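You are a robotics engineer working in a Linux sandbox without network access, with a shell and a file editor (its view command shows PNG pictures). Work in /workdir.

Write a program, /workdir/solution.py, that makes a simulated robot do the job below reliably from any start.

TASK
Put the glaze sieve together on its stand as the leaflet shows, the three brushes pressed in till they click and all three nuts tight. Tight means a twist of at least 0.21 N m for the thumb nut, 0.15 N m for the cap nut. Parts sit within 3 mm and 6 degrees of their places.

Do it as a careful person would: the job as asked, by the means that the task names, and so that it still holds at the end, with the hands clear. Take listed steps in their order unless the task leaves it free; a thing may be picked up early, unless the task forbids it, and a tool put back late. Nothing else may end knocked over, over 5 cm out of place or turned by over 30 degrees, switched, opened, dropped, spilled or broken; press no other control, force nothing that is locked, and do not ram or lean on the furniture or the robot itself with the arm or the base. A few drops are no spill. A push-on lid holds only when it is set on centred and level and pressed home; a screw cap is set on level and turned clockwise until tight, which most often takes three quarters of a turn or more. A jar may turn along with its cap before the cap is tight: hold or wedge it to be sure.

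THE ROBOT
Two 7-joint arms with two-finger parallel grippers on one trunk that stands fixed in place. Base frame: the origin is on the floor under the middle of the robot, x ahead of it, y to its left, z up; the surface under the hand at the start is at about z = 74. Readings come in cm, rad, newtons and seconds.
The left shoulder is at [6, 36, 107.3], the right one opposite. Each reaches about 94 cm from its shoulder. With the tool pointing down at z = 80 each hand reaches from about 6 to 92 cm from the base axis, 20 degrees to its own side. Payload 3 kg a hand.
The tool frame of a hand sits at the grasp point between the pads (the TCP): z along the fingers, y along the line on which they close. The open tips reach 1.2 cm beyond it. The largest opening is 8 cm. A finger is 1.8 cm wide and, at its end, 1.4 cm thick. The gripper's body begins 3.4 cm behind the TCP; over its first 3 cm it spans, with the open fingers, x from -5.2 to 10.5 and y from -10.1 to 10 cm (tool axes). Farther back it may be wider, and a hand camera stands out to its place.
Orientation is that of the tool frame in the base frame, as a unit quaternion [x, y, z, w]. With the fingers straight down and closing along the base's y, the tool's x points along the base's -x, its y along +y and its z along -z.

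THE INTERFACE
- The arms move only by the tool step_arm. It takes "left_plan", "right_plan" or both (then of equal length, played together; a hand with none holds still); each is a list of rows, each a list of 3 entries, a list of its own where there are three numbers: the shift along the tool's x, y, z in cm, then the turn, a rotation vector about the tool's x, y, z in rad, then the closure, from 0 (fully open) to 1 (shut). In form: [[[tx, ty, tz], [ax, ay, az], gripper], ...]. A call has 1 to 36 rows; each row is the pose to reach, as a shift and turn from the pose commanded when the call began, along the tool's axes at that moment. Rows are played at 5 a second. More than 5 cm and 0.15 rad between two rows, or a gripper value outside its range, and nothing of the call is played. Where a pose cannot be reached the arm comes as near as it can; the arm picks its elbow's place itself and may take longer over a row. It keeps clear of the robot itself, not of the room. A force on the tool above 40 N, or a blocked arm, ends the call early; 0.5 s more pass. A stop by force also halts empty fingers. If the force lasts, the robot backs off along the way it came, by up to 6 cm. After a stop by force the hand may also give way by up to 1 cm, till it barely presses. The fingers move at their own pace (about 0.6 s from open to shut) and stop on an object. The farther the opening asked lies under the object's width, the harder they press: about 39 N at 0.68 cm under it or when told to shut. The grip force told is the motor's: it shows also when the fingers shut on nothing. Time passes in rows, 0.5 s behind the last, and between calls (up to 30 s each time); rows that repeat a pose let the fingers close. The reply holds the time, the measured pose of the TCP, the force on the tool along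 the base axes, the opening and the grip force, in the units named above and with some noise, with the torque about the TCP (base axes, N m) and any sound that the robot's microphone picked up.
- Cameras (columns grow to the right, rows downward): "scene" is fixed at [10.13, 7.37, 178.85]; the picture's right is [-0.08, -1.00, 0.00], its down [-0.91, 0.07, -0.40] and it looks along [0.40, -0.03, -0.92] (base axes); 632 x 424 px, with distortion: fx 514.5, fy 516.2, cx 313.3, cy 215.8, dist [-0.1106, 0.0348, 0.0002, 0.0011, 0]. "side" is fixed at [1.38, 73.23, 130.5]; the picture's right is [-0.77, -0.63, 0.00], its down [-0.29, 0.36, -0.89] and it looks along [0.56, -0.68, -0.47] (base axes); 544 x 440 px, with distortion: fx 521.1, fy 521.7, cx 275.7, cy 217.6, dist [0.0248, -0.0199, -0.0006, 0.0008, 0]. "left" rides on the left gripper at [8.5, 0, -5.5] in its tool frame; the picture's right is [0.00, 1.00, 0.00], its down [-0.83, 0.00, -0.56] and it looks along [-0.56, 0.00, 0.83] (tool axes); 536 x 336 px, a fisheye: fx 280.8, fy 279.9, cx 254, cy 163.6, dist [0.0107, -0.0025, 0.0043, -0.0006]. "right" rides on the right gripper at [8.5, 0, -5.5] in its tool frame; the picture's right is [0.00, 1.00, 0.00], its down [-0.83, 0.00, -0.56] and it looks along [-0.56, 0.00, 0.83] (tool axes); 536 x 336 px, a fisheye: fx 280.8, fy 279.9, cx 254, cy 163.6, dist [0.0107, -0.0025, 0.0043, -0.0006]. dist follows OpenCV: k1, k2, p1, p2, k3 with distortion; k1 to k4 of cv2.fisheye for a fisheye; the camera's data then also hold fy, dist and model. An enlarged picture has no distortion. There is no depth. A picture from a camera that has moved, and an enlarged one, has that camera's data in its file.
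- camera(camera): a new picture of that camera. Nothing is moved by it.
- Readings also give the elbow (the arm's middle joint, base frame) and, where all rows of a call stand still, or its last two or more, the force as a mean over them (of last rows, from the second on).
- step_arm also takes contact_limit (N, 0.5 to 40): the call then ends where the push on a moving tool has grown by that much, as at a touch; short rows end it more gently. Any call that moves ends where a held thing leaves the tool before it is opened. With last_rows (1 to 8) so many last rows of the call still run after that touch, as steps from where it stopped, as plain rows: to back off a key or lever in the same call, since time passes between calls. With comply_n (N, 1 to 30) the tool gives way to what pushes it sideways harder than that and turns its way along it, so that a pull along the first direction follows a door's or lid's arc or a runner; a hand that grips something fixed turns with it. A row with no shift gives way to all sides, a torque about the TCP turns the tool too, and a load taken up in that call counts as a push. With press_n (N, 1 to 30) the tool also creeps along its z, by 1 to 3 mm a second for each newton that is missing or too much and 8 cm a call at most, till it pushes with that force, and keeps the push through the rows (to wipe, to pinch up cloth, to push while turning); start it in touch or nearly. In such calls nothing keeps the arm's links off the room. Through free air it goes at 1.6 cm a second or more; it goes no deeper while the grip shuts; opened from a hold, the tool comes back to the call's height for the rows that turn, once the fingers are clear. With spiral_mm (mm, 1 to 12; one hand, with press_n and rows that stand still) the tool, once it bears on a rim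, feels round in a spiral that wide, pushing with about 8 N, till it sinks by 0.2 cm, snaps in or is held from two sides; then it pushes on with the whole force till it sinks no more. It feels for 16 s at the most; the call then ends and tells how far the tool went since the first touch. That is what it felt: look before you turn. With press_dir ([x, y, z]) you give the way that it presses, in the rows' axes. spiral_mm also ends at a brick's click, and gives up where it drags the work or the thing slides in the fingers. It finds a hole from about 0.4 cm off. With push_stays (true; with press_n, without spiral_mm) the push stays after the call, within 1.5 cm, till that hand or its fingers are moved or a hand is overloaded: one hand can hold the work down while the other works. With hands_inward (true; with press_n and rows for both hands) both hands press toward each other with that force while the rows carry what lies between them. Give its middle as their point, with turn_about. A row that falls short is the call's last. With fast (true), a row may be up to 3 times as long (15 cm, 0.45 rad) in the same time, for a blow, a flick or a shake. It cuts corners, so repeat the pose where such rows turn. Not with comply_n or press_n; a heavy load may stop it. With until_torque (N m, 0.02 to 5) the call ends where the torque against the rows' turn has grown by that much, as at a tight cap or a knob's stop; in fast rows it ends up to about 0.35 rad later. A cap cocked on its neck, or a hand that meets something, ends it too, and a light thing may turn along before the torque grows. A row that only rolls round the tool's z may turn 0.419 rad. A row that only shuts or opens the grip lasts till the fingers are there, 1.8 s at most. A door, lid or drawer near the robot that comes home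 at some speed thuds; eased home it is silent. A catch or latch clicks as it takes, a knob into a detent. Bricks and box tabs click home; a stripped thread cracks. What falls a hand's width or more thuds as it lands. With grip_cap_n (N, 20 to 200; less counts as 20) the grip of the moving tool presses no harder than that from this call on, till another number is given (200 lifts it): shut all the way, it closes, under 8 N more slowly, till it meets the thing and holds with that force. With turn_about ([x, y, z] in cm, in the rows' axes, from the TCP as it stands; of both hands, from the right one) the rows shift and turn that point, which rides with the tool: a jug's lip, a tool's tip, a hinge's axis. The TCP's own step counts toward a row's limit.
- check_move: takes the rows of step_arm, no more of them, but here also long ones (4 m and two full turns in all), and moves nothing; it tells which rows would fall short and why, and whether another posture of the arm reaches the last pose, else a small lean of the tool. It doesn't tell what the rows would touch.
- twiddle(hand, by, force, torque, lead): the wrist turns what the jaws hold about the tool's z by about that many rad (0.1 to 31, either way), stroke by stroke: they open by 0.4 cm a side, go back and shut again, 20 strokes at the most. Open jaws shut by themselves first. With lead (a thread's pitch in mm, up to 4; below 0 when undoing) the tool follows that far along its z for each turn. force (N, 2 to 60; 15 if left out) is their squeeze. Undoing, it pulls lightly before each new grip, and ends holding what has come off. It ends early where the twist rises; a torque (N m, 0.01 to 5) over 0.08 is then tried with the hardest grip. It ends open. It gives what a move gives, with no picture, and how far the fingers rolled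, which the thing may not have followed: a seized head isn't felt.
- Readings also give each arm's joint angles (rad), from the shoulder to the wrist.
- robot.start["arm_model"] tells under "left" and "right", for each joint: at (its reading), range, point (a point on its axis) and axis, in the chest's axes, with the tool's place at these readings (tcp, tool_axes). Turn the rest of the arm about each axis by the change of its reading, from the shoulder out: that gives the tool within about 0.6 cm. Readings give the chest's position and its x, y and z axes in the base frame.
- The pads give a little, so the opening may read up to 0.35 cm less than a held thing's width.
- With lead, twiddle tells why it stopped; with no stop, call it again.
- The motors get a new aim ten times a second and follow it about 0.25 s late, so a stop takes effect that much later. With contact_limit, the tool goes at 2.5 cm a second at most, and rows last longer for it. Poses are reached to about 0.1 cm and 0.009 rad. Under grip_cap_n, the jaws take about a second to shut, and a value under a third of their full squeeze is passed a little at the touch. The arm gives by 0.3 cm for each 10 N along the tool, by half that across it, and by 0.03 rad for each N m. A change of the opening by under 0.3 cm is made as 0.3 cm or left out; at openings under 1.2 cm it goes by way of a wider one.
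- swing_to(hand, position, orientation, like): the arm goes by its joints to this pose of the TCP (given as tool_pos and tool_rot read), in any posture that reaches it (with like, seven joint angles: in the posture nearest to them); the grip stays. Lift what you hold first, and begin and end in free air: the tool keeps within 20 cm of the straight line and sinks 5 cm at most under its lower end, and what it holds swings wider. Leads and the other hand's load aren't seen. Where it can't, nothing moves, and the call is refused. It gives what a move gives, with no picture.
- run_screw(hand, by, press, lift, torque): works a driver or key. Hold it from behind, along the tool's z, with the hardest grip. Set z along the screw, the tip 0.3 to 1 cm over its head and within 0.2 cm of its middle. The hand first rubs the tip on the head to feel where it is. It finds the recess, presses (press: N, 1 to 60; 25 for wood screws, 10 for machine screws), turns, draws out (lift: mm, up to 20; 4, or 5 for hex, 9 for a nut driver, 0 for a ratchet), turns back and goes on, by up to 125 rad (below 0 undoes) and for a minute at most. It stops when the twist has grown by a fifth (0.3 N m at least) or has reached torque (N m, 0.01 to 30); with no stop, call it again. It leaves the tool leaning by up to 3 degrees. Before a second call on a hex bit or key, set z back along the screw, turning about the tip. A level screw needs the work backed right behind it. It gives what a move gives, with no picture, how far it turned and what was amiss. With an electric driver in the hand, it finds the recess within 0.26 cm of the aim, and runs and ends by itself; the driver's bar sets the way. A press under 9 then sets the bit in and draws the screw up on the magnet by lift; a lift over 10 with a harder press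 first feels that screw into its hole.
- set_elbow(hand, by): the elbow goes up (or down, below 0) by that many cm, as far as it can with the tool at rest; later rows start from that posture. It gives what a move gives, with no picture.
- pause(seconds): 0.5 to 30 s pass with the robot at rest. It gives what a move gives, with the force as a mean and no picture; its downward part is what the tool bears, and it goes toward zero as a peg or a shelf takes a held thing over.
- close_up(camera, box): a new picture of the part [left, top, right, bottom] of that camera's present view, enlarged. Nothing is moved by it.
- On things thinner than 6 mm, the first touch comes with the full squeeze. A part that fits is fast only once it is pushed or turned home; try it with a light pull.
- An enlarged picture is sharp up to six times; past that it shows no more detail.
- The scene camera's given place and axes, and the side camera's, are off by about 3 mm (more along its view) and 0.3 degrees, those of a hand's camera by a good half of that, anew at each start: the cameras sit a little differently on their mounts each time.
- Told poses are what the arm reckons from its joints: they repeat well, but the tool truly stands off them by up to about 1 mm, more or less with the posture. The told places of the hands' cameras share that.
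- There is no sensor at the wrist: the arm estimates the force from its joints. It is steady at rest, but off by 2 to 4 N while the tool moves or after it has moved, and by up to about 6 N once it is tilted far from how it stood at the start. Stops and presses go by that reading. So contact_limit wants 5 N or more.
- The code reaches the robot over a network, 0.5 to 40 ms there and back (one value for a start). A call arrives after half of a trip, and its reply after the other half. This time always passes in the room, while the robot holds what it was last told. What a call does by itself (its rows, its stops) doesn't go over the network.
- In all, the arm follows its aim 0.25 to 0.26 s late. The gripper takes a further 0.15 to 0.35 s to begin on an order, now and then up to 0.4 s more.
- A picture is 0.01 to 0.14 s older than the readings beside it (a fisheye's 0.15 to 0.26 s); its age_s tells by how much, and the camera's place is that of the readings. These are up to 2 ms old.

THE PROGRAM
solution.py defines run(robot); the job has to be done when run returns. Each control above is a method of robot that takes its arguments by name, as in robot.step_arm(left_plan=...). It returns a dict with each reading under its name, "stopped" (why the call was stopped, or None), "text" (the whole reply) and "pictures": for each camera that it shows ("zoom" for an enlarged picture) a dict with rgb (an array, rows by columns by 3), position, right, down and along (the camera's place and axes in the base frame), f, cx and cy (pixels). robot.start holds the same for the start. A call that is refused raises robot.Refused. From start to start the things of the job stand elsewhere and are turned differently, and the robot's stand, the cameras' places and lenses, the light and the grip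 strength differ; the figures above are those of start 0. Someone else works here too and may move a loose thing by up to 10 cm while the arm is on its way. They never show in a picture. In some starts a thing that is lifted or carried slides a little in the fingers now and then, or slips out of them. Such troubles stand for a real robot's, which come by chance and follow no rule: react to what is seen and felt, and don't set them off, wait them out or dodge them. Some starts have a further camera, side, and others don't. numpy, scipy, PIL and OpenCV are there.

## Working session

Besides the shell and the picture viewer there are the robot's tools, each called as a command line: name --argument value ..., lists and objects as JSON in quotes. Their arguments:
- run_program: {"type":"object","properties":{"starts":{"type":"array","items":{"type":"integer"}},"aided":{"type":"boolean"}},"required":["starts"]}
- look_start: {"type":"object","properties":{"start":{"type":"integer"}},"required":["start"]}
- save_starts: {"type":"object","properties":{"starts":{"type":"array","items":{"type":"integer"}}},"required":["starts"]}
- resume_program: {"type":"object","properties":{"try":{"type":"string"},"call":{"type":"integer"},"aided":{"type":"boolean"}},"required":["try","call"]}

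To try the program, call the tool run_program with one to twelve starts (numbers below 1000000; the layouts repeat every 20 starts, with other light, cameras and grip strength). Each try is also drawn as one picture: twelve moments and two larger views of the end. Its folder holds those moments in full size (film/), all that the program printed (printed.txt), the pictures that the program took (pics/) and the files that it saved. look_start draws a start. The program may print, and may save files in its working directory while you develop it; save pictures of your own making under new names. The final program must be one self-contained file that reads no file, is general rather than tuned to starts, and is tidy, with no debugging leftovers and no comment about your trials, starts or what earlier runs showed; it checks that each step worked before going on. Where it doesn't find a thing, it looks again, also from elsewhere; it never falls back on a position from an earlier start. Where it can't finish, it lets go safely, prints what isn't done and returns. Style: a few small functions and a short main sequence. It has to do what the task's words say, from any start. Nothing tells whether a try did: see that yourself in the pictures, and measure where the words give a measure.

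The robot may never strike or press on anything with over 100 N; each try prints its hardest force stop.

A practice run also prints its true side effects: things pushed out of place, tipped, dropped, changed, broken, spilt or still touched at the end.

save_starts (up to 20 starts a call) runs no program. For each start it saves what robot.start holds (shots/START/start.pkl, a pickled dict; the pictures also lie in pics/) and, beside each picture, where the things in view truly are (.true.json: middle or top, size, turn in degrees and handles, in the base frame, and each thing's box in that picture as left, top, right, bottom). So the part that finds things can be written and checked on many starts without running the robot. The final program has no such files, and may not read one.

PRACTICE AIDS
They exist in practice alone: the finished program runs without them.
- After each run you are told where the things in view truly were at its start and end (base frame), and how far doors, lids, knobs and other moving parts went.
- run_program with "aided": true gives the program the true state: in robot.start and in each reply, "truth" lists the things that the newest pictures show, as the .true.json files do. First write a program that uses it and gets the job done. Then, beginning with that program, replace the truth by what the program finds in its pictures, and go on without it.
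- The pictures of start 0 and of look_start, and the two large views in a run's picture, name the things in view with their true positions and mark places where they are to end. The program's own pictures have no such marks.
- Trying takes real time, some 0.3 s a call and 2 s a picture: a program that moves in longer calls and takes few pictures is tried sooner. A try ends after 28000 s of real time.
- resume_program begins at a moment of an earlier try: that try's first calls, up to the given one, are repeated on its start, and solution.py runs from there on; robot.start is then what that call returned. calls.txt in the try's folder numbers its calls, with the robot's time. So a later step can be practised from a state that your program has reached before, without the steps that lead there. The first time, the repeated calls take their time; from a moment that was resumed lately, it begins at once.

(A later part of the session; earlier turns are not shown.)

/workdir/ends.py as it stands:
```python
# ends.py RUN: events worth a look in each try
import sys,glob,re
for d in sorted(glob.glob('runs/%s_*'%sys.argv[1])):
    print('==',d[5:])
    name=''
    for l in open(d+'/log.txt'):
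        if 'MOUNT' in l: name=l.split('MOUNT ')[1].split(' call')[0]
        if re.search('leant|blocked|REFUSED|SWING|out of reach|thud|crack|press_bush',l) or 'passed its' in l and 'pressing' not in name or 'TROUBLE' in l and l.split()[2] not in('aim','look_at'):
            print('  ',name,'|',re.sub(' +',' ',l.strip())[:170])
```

run_program --starts '[511,514,501,500,508,606,609,612,613,615,617,619]' --aided true

```text
start 511: the program ran to its end; ended at 1509 s after 673 calls; force stops 3, the hardest at 40 N; side effects: none; picture: runs/044_start511/film.png
truly, at the start (base frame, cm): mesh screen middle [48.5, 24.3, 75.8], turned -4.0 degrees; brush rotor middle [54.7, -33.2, 78.9], turned 140.0 degrees; sieve hopper middle [65.3, 28.7, 77.0], turned 99.0 degrees; sieve bridge middle [73.0, -24.2, 74.6], turned -53.0 degrees; brass bush middle [86.4, -18.4, 75.1], turned -94.0 degrees; sieve crank middle [52.4, -12.9, 76.3], turned -116.0 degrees; sieve brush middle [79.9, 18.5, 75.7], turned -163.0 degrees; sieve brush middle [53.3, 5.9, 75.7], turned -151.0 degrees; sieve brush middle [56.2, -21.0, 75.7], turned 47.0 degrees; thumb nut middle [42.3, 10.9, 74.7], turned -9.0 degrees; thumb nut middle [53.1, -1.5, 74.7], turned -179.0 degrees; cap nut middle [70.9, -8.6, 74.9], turned -55.0 degrees; catch bowl middle [63.0, 7.1, 76.3], turned 9.0 degrees
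truly, at the end (base frame, cm): mesh screen middle [63.0, 7.1, 82.2], turned 4.0 degrees; brush rotor middle [63.8, 7.1, 87.1], turned -83.0 degrees; sieve hopper middle [63.0, 7.1, 84.0], turned 132.0 degrees; sieve bridge middle [63.0, 7.1, 87.6], turned 100.0 degrees; brass bush middle [63.0, 7.0, 88.1], turned -125.0 degrees; sieve crank middle [63.5, 4.6, 91.9], turned -78.0 degrees; sieve brush middle [66.3, 7.4, 82.6], turned 43.0 degrees; sieve brush middle [61.7, 4.0, 82.6], turned -83.0 degrees; sieve brush middle [61.0, 9.7, 82.6], turned 103.0 degrees; thumb nut middle [64.6, -2.5, 89.0], turned -26.0 degrees; thumb nut middle [61.5, 16.7, 89.0], turned 85.0 degrees; cap nut middle [63.0, 7.0, 91.7], turned -24.0 degrees
the left hand was held up on its way; looking again
The sieve is together.
real 1589 s

start 514: the program ran to its end; ended at 1559 s after 714 calls; force stops 0; side effects: none; picture: runs/044_start514/film.png
truly, at the start (base frame, cm): mesh screen middle [44.5, 14.5, 75.8], turned -178.0 degrees; brush rotor middle [59.9, -35.8, 78.9], turned -89.0 degrees; sieve hopper middle [66.1, 24.3, 77.0], turned -72.0 degrees; sieve bridge middle [68.3, -14.7, 74.6], turned -87.0 degrees; brass bush middle [41.8, -22.0, 75.1], turned 135.0 degrees; sieve crank middle [43.9, -39.0, 76.3], turned -46.0 degrees; sieve brush middle [41.6, -16.2, 75.7], turned 31.0 degrees; sieve brush middle [68.8, -31.0, 75.7], turned 61.0 degrees; sieve brush middle [41.1, -28.0, 75.7], turned 112.0 degrees; thumb nut middle [59.1, 10.1, 74.7], turned 8.0 degrees; thumb nut middle [32.5, -28.1, 74.7], turned 67.0 degrees; cap nut middle [34.1, -15.4, 74.9], turned 8.0 degrees; catch bowl middle [54.9, -9.2, 76.3], turned -9.0 degrees
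truly, at the end (base frame, cm): mesh screen middle [55.0, -9.2, 82.2], turned -173.0 degrees; brush rotor middle [55.8, -9.4, 87.1], turned -102.0 degrees; sieve hopper middle [55.0, -9.2, 84.0], turned -113.0 degrees; sieve bridge middle [54.9, -9.2, 87.6], turned 81.0 degrees; brass bush middle [55.0, -9.2, 88.2], turned -20.0 degrees; sieve crank middle [54.7, -11.7, 91.9], turned -96.0 degrees; sieve brush middle [58.2, -9.9, 82.6], turned -10.0 degrees; sieve brush middle [52.8, -11.7, 82.6], turned -100.0 degrees; sieve brush middle [54.0, -6.1, 82.6], turned -175.0 degrees; thumb nut middle [56.4, 0.4, 89.0], turned -40.0 degrees; thumb nut middle [53.3, -18.8, 89.0], turned 33.0 degrees; cap nut middle [55.0, -9.3, 91.7], turned 107.0 degrees
the hopper slipped out of the fingers; looking again
the bush slipped out of the fingers; looking again
The sieve is together.
real 1752 s

start 501: the program ran to its end; ended at 1405 s after 606 calls; force stops 0; side effects: none; picture: runs/044_start501/film.png
truly, at the start (base frame, cm): mesh screen middle [41.5, 29.8, 75.8], turned 82.0 degrees; brush rotor middle [60.8, -11.9, 78.9], turned 157.0 degrees; sieve hopper middle [60.6, 36.4, 77.0], turned -115.0 degrees; sieve bridge middle [75.3, -15.0, 74.6], turned -74.0 degrees; brass bush middle [73.9, 3.0, 75.1], turned -21.0 degrees; sieve crank middle [71.0, 15.5, 76.3], turned 81.0 degrees; sieve brush middle [46.9, -15.7, 75.7], turned 107.0 degrees; sieve brush middle [41.6, 14.5, 75.7], turned 77.0 degrees; sieve brush middle [59.2, -22.8, 75.7], turned 106.0 degrees; thumb nut middle [36.6, 6.5, 74.7], turned -140.0 degrees; thumb nut middle [45.3, -22.7, 74.7], turned 30.0 degrees; cap nut middle [47.0, 17.4, 74.9], turned 130.0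 degrees; catch bowl middle [56.2, 7.2, 76.3], turned 7.0 degrees; leaflet middle [87.4, 19.5, 87.3], turned -84.0 degrees
truly, at the end (base frame, cm): mesh screen middle [56.3, 7.3, 82.2], turned 89.0 degrees; brush rotor middle [57.1, 7.3, 87.1], turned -89.0 degrees; sieve hopper middle [56.3, 7.2, 84.0], turned -124.0 degrees; sieve bridge middle [56.3, 7.3, 87.6], turned -83.0 degrees; brass bush middle [56.3, 7.3, 88.1], turned -119.0 degrees; sieve crank middle [56.5, 4.8, 91.9], turned -84.0 degrees; sieve brush middle [54.7, 4.4, 82.6], turned -82.0 degrees; sieve brush middle [54.6, 10.2, 82.6], turned -112.0 degrees; sieve brush middle [59.6, 7.4, 82.6], turned 48.0 degrees; thumb nut middle [55.1, 16.9, 89.0], turned -131.0 degrees; thumb nut middle [57.4, -2.4, 89.0], turned 58.0 degrees; cap nut middle [56.3, 7.3, 91.7], turned 14.0 degrees
The sieve is together.
real 1514 s

start 500: the program ran to its end; ended at 1595 s after 691 calls; force stops 0; side effects: none; picture: runs/044_start500/film.png
truly, at the start (base frame, cm): mesh screen middle [35.0, 27.5, 75.8], turned 96.0 degrees; brush rotor middle [45.6, -13.3, 78.9], turned -34.0 degrees; sieve hopper middle [54.1, 34.0, 77.0], turned -86.0 degrees; sieve bridge middle [73.4, -25.4, 74.6], turned 150.0 degrees; brass bush middle [50.0, -30.1, 75.1], turned 29.0 degrees; sieve crank middle [68.9, 4.3, 76.3], turned -107.0 degrees; sieve brush middle [62.5, 11.1, 75.7], turned -116.0 degrees; sieve brush middle [65.8, -7.2, 75.7], turned -179.0 degrees; sieve brush middle [57.0, -12.2, 75.7], turned 117.0 degrees; thumb nut middle [59.9, 21.5, 74.7], turned -22.0 degrees; thumb nut middle [38.2, 9.0, 74.7], turned -146.0 degrees; cap nut middle [36.2, 2.5, 74.9], turned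 -9.0 degrees; catch bowl middle [50.6, 8.0, 76.3], turned 6.0 degrees; leaflet middle [82.9, 11.7, 87.3], turned -85.0 degrees
truly, at the end (base frame, cm): mesh screen middle [50.6, 8.1, 82.2], turned 78.0 degrees; brush rotor middle [51.5, 8.1, 87.1], turned -88.0 degrees; sieve hopper middle [50.6, 8.2, 84.0], turned -108.0 degrees; sieve bridge middle [50.6, 7.9, 87.6], turned -84.0 degrees; brass bush middle [50.6, 8.0, 88.1], turned 47.0 degrees; sieve crank middle [51.0, 5.5, 91.9], turned -82.0 degrees; sieve brush middle [53.9, 8.3, 82.6], turned -100.0 degrees; sieve brush middle [49.1, 5.2, 82.6], turned 2.0 degrees; sieve brush middle [48.8, 10.9, 82.7], turned 171.0 degrees; thumb nut middle [49.6, 17.7, 89.0], turned 6.0 degrees; thumb nut middle [51.7, -1.6, 89.0], turned 81.0 degrees; cap nut middle [50.6, 8.0, 91.7], turned 120.0 degrees
the thumb nut is not on its thread; looking again
the thumb nut is not on its thread; looking again
The sieve is together.
real 1743 s

start 508: the program ran to its end; ended at 1460 s after 643 calls; force stops 1, the hardest at 40 N; side effects: none; picture: runs/044_start508/film.png
truly, at the start (base frame, cm): mesh screen middle [51.3, 29.7, 75.8], turned -103.0 degrees; brush rotor middle [41.6, -1.3, 78.9], turned 176.0 degrees; sieve hopper middle [71.9, 38.7, 77.0], turned -93.0 degrees; sieve bridge middle [69.8, -19.4, 74.6], turned -39.0 degrees; brass bush middle [53.9, -23.3, 75.1], turned -133.0 degrees; sieve crank middle [72.4, 23.0, 76.3], turned 38.0 degrees; sieve brush middle [38.4, -23.4, 75.7], turned 7.0 degrees; sieve brush middle [49.0, 10.4, 75.7], turned -4.0 degrees; sieve brush middle [46.1, -17.8, 75.7], turned -127.0 degrees; thumb nut middle [62.3, -1.8, 74.7],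 turned 70.0 degrees; thumb nut middle [44.6, 20.2, 74.7], turned 159.0 degrees; cap nut middle [49.3, 16.9, 74.9], turned 105.0 degrees; catch bowl middle [60.7, 13.2, 76.3], turned -13.0 degrees
truly, at the end (base frame, cm): mesh screen middle [60.6, 13.3, 82.2], turned -124.0 degrees; brush rotor middle [61.4, 13.1, 87.1], turned -106.0 degrees; sieve hopper middle [60.7, 13.3, 84.0], turned -105.0 degrees; sieve bridge middle [60.7, 13.3, 87.6], turned 77.0 degrees; brass bush middle [60.7, 13.3, 88.2], turned -118.0 degrees; sieve crank middle [60.2, 10.9, 91.9], turned -101.0 degrees; sieve brush middle [63.8, 12.4, 82.6], turned -36.0 degrees; sieve brush middle [59.9, 16.6, 82.6], turned -100.0 degrees; sieve brush middle [58.2, 11.1, 82.6], turned 31.0 degrees; thumb nut middle [58.5, 3.8, 89.0], turned 72.0 degrees; thumb nut middle [62.8, 22.7, 89.0], turned 111.0 degrees; cap nut middle [60.6, 13.4, 91.7], turned 106.0 degrees
The sieve is together.
real 1569 s

start 606: the program ran to its end; ended at 1453 s after 669 calls; force stops 0; side effects: none; picture: runs/044_start606/film.png
truly, at the start (base frame, cm): mesh screen middle [53.6, 22.3, 75.8], turned 107.0 degrees; brush rotor middle [45.3, -23.6, 78.9], turned 113.0 degrees; sieve hopper middle [86.7, 28.8, 77.0], turned 65.0 degrees; sieve bridge middle [64.4, -22.8, 74.6], turned -29.0 degrees; brass bush middle [71.0, -36.6, 75.1], turned 55.0 degrees; sieve crank middle [53.1, 5.7, 76.3], turned -177.0 degrees; sieve brush middle [76.4, 8.4, 75.7], turned -4.0 degrees; sieve brush middle [53.8, -3.5, 75.7], turned -127.0 degrees; sieve brush middle [75.8, -5.6, 75.7], turned 41.0 degrees; thumb nut middle [56.2, -12.1, 74.7], turned 48.0 degrees; thumb nut middle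 [71.0, 29.9, 74.7], turned -105.0 degrees; cap nut middle [76.1, 13.3, 74.9], turned -59.0 degrees; catch bowl middle [65.3, 4.1, 76.3], turned -7.0 degrees
truly, at the end (base frame, cm): mesh screen middle [65.4, 4.1, 82.2], turned 101.0 degrees; brush rotor middle [66.2, 3.9, 87.1], turned -102.0 degrees; sieve hopper middle [65.3, 4.1, 84.0], turned 70.0 degrees; sieve bridge middle [65.4, 4.1, 87.6], turned 83.0 degrees; brass bush middle [65.4, 4.1, 88.2], turned 78.0 degrees; sieve crank middle [65.1, 1.6, 91.9], turned -96.0 degrees; sieve brush middle [64.3, 7.2, 82.6], turned 103.0 degrees; sieve brush middle [68.6, 3.4, 82.6], turned -8.0 degrees; sieve brush middle [63.2, 1.6, 82.6], turned 131.0 degrees; thumb nut middle [64.0, -5.5, 89.0], turned -3.0 degrees; thumb nut middle [66.5, 13.7, 89.0], turned -119.0 degrees; cap nut middle [65.3, 4.1, 91.7], turned -139.0 degrees
The sieve is together.
real 1579 s

start 609: the program ran to its end; ended at 1455 s after 634 calls; force stops 0; side effects: none; picture: runs/044_start609/film.png
truly, at the start (base frame, cm): mesh screen middle [48.3, 28.8, 75.8], turned 98.0 degrees; brush rotor middle [44.7, -12.8, 78.9], turned -4.0 degrees; sieve hopper middle [68.2, 31.4, 77.0], turned 92.0 degrees; sieve bridge middle [71.6, -24.9, 74.6], turned -97.0 degrees; brass bush middle [59.7, -25.3, 75.1], turned 77.0 degrees; sieve crank middle [85.7, -24.2, 76.3], turned -160.0 degrees; sieve brush middle [42.0, -24.2, 75.7], turned -106.0 degrees; sieve brush middle [53.0, -33.9, 75.7], turned 165.0 degrees; sieve brush middle [73.2, -4.3, 75.7], turned -53.0 degrees; thumb nut middle [48.2, 9.9, 74.7], turned -39.0 degrees; thumb nut middle [55.0, -13.7, 74.7], turned 105.0 degrees; cap nut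 middle [45.5, 5.1, 74.9], turned -3.0 degrees; catch bowl middle [63.1, 4.2, 76.3], turned -6.0 degrees
truly, at the end (base frame, cm): mesh screen middle [63.1, 4.1, 82.2], turned 85.0 degrees; brush rotor middle [63.9, 4.1, 87.1], turned -97.0 degrees; sieve hopper middle [63.1, 4.2, 84.0], turned 65.0 degrees; sieve bridge middle [63.1, 4.3, 87.6], turned -96.0 degrees; brass bush middle [63.0, 4.2, 88.2], turned 100.0 degrees; sieve crank middle [63.0, 1.7, 91.9], turned -92.0 degrees; sieve brush middle [61.8, 7.2, 82.6], turned -54.0 degrees; sieve brush middle [61.0, 1.6, 82.6], turned -14.0 degrees; sieve brush middle [66.3, 3.7, 82.6], turned 10.0 degrees; thumb nut middle [64.0, 13.9, 89.0], turned -83.0 degrees; thumb nut middle [62.1, -5.4, 89.0], turned 95.0 degrees; cap nut middle [63.0, 4.2, 91.7], turned -144.0 degrees
The sieve is together.
real 1502 s

start 612: the program ran to its end; ended at 1514 s after 649 calls; force stops 0; side effects: none; picture: runs/044_start612/film.png
truly, at the start (base frame, cm): mesh screen middle [46.8, 28.5, 75.8], turned -151.0 degrees; brush rotor middle [40.3, -24.5, 78.9], turned -163.0 degrees; sieve hopper middle [66.3, 26.1, 77.0], turned 101.0 degrees; sieve bridge middle [75.4, -34.6, 74.6], turned -91.0 degrees; brass bush middle [47.2, -15.2, 75.1], turned -61.0 degrees; sieve crank middle [66.9, -29.4, 76.3], turned -20.0 degrees; sieve brush middle [73.4, -6.1, 75.7], turned 167.0 degrees; sieve brush middle [50.2, -25.7, 75.7], turned -34.0 degrees; sieve brush middle [55.0, -41.2, 75.7], turned 84.0 degrees; thumb nut middle [72.8, -0.6, 74.7], turned -18.0 degrees; thumb nut middle [41.8, -9.9, 74.7], turned -85.0 degrees; cap nut middle [49.5, -36.6, 74.9], turned 130.0 degrees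; catch bowl middle [61.0, -2.1, 76.3], turned -3.0 degrees; leaflet middle [92.2, -0.8, 87.3], turned -95.0 degrees
truly, at the end (base frame, cm): mesh screen middle [60.9, -2.0, 82.2], turned -155.0 degrees; brush rotor middle [61.7, -2.1, 87.1], turned -98.0 degrees; sieve hopper middle [61.0, -2.1, 84.0], turned 72.0 degrees; sieve bridge middle [60.9, -2.0, 87.6], turned -93.0 degrees; brass bush middle [60.9, -2.0, 88.2], turned -15.0 degrees; sieve crank middle [60.8, -4.5, 91.9], turned -93.0 degrees; sieve brush middle [59.7, 1.1, 82.6], turned -12.0 degrees; sieve brush middle [58.9, -4.6, 82.6], turned 138.0 degrees; sieve brush middle [64.2, -2.4, 82.6], turned 16.0 degrees; thumb nut middle [61.4, 7.6, 89.0], turned -103.0 degrees; thumb nut middle [60.5, -11.8, 89.0], turned -124.0 degrees; cap nut middle [60.9, -2.0, 91.7], turned -129.0 degrees
the bush slipped out of the fingers; looking again
The sieve is together.
real 1740 s

start 613: the program ran to its end; ended at 1432 s after 636 calls; force stops 1, the hardest at 40 N; side effects: none; picture: runs/044_start613/film.png
truly, at the start (base frame, cm): mesh screen middle [53.6, 24.1, 75.8], turned -114.0 degrees; brush rotor middle [51.1, -13.3, 78.9], turned 104.0 degrees; sieve hopper middle [79.5, 24.3, 77.0], turned -5.0 degrees; sieve bridge middle [76.3, -20.1, 74.6], turned -120.0 degrees; brass bush middle [53.3, -31.4, 75.1], turned -118.0 degrees; sieve crank middle [78.0, -5.4, 76.3], turned 170.0 degrees; sieve brush middle [61.8, -18.1, 75.7], turned -107.0 degrees; sieve brush middle [46.1, -23.8, 75.7], turned -24.0 degrees; sieve brush middle [43.3, -34.7, 75.7], turned 22.0 degrees; thumb nut middle [56.9, 7.1, 74.7], turned 165.0 degrees; thumb nut middle [67.0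, 26.8, 74.7], turned 158.0 degrees; cap nut middle [44.9, -1.8, 74.9], turned 134.0 degrees; catch bowl middle [66.1, 0.9, 76.3], turned -10.0 degrees
truly, at the end (base frame, cm): mesh screen middle [66.2, 0.9, 82.2], turned -125.0 degrees; brush rotor middle [67.0, 0.7, 87.1], turned -104.0 degrees; sieve hopper middle [66.2, 0.9, 84.0], turned 16.0 degrees; sieve bridge middle [66.2, 0.9, 87.6], turned -100.0 degrees; brass bush middle [66.2, 0.9, 88.1], turned -116.0 degrees; sieve crank middle [65.8, -1.6, 91.9], turned -99.0 degrees; sieve brush middle [63.9, -1.5, 82.6], turned 80.0 degrees; sieve brush middle [69.4, 0.1, 82.6], turned -96.0 degrees; sieve brush middle [65.3, 4.1, 82.6], turned 86.0 degrees; thumb nut middle [64.4, -8.6, 89.0], turned 82.0 degrees; thumb nut middle [67.8, 10.5, 89.0], turned 125.0 degrees; cap nut middle [66.2, 0.9, 91.7], turned 172.0 degrees
The sieve is together.
real 1544 s

start 615: the program ran to its end; ended at 1740 s after 737 calls; force stops 0; side effects: none; picture: runs/044_start615/film.png
truly, at the start (base frame, cm): mesh screen middle [43.0, 28.6, 75.8], turned 159.0 degrees; brush rotor middle [38.4, -10.7, 78.9], turned 177.0 degrees; sieve hopper middle [63.3, 36.3, 77.0], turned 163.0 degrees; sieve bridge middle [60.8, -28.5, 74.6], turned 97.0 degrees; brass bush middle [26.4, -10.5, 75.1], turned 21.0 degrees; sieve crank middle [36.6, -32.2, 76.3], turned -66.0 degrees; sieve brush middle [59.8, 10.4, 75.7], turned 178.0 degrees; sieve brush middle [38.1, -18.3, 75.7], turned 76.0 degrees; sieve brush middle [52.9, -34.8, 75.7], turned 75.0 degrees; thumb nut middle [67.1, 6.7, 74.7], turned -101.0 degrees; thumb nut middle [61.3, -7.0, 74.7], turned 1.0 degrees; cap nut middle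 [39.6, 5.2, 74.9], turned -119.0 degrees; catch bowl middle [51.8, -0.1, 76.3], turned -4.0 degrees; leaflet middle [82.2, -10.6, 87.3], turned -100.0 degrees
truly, at the end (base frame, cm): mesh screen middle [51.9, 0.0, 82.2], turned 154.0 degrees; brush rotor middle [52.7, -0.1, 87.1], turned -97.0 degrees; sieve hopper middle [51.8, 0.0, 84.0], turned 91.0 degrees; sieve bridge middle [51.8, -0.1, 87.6], turned 86.0 degrees; brass bush middle [51.9, 0.0, 88.2], turned 74.0 degrees; sieve crank middle [51.8, -2.5, 91.9], turned -92.0 degrees; sieve brush middle [50.6, 3.0, 82.6], turned -105.0 degrees; sieve brush middle [49.9, -2.6, 82.6], turned -109.0 degrees; sieve brush middle [55.2, -0.4, 82.6], turned 16.0 degrees; thumb nut middle [52.5, 9.6, 89.0], turned -53.0 degrees; thumb nut middle [51.2, -9.8, 89.0], turned -78.0 degrees; cap nut middle [51.9, 0.0, 91.7], turned -114.0 degrees
the bridge does not go in; looking again
The sieve is together.
real 1869 s

start 617: the program ran to its end; ended at 1532 s after 660 calls; force stops 0; side effects: none; picture: runs/044_start617/film.png
truly, at the start (base frame, cm): mesh screen middle [47.1, 36.3, 75.8], turned -146.0 degrees; brush rotor middle [60.0, -21.3, 78.9], turned -82.0 degrees; sieve hopper middle [68.0, 32.5, 77.0], turned -64.0 degrees; sieve bridge middle [76.5, -12.4, 74.6], turned -87.0 degrees; brass bush middle [48.1, -13.3, 75.1], turned 168.0 degrees; sieve crank middle [73.9, 15.2, 76.3], turned 68.0 degrees; sieve brush middle [72.9, 2.8, 75.7], turned -67.0 degrees; sieve brush middle [43.9, 12.0, 75.7], turned 98.0 degrees; sieve brush middle [71.1, -11.8, 75.7], turned 149.0 degrees; thumb nut middle [49.5, 3.8, 74.7], turned 76.0 degrees; thumb nut middle [54.2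, -12.8, 74.7], turned 169.0 degrees; cap nut middle [55.0, -5.6, 74.9], turned 163.0 degrees; catch bowl middle [62.9, 13.0, 76.3], turned 3.0 degrees; leaflet middle [93.7, 18.3, 87.3], turned -89.0 degrees
truly, at the end (base frame, cm): mesh screen middle [63.0, 13.0, 82.2], turned -162.0 degrees; brush rotor middle [63.8, 13.0, 87.1], turned -90.0 degrees; sieve hopper middle [62.9, 13.0, 84.0], turned -29.0 degrees; sieve bridge middle [63.0, 13.0, 87.6], turned -87.0 degrees; brass bush middle [63.0, 13.0, 88.1], turned -133.0 degrees; sieve crank middle [63.2, 10.5, 91.9], turned -85.0 degrees; sieve brush middle [66.3, 13.0, 82.6], turned -19.0 degrees; sieve brush middle [61.4, 15.9, 82.7], turned -92.0 degrees; sieve brush middle [61.3, 10.2, 82.6], turned 149.0 degrees; thumb nut middle [62.4, 22.7, 89.0], turned 10.0 degrees; thumb nut middle [63.4, 3.3, 89.0], turned 179.0 degrees; cap nut middle [63.0, 13.0, 91.7], turned 131.0 degrees
The sieve is together.
real 1634 s

start 619: the program ran to its end; ended at 1483 s after 635 calls; force stops 1, the hardest at 40 N; side effects: none; picture: runs/044_start619/film.png
truly, at the start (base frame, cm): mesh screen middle [45.5, 38.0, 75.8], turned -159.0 degrees; brush rotor middle [42.6, -32.4, 78.9], turned 173.0 degrees; sieve hopper middle [64.6, 28.5, 77.0], turned 66.0 degrees; sieve bridge middle [56.2, -34.7, 74.6], turned 87.0 degrees; brass bush middle [48.7, -14.2, 75.1], turned -137.0 degrees; sieve crank middle [43.8, -1.5, 76.3], turned 107.0 degrees; sieve brush middle [54.2, -8.3, 75.7], turned -50.0 degrees; sieve brush middle [79.8, -19.2, 75.7], turned -26.0 degrees; sieve brush middle [46.1, -24.2, 75.7], turned 86.0 degrees; thumb nut middle [42.2, -10.5, 74.7], turned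 -171.0 degrees; thumb nut middle [38.0, 9.9, 74.7], turned -161.0 degrees; cap nut middle [35.6, -10.5, 74.9], turned -138.0 degrees
truly, at the end (base frame, cm): mesh screen middle [55.4, 5.3, 82.2], turned 166.0 degrees; brush rotor middle [56.3, 5.2, 87.1], turned -96.0 degrees; sieve hopper middle [55.5, 5.3, 84.0], turned 74.0 degrees; sieve bridge middle [55.5, 5.4, 87.6], turned 86.0 degrees; brass bush middle [55.4, 5.3, 88.2], turned -110.0 degrees; sieve crank middle [55.4, 2.8, 91.9], turned -91.0 degrees; sieve brush middle [53.5, 2.6, 82.6], turned -64.0 degrees; sieve brush middle [58.7, 4.9, 82.6], turned 37.0 degrees; sieve brush middle [54.1, 8.3, 82.6], turned 161.0 degrees; thumb nut middle [54.8, -4.4, 89.0], turned -173.0 degrees; thumb nut middle [56.0, 15.0, 89.0], turned 162.0 degrees; cap nut middle [55.5, 5.3, 91.7], turned -118.0 degrees
the right hand was held up on its way; looking again
the crank slipped out of the fingers; looking again
The sieve is together.
real 1636 s
```

```bash
cd /workdir && cp -r src src_044 && wc -l src/*.py && python3 ends.py 044 | head -80
```

```text
  376 src/a_geo.py
  234 src/b_vision.py
  218 src/c_arm.py
  749 src/d_job.py
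 1577 total
== 044_start500
   tightening the left thumb nut | 1026 954 tighten TROUBLE the thumb nut is not on its thread
   tightening the left thumb nut | 1094 1044 tighten TROUBLE the thumb nut is not on its thread
== 044_start501
== 044_start508
== 044_start511
   tightening the cap nut | 1509 1424 twiddle 642 right {'by': 15} [62.82, 6.95, 92.41] F [0.1, -0.9, -0.4] w 3.99 ['stopped: the force on the tool passed its limit at 40 N (the readings are from af
== 044_start514
   hopper | 516 373 set_in TROUBLE the hopper slipped out of the fingers
   bush | 717 570 step_arm 379 right {} [49.78, -14.22, 92.08] F [1.6, 1.4, 1.8] w 0.0 ['heard: thud', 'stopped in row 13 (right hand): the held thing left the tool; the commanded 
   bush | 717 570 set_in TROUBLE the bush slipped out of the fingers
== 044_start606
== 044_start609
== 044_start612
   bush | 661 527 set_in TROUBLE the bush slipped out of the fingers
== 044_start613
== 044_start615
   bridge | 621 505 set_in TROUBLE the bridge does not go in
== 044_start617
== 044_start619
   crank | 1080 1054 stand_down TROUBLE the crank slipped out of the fingers
```

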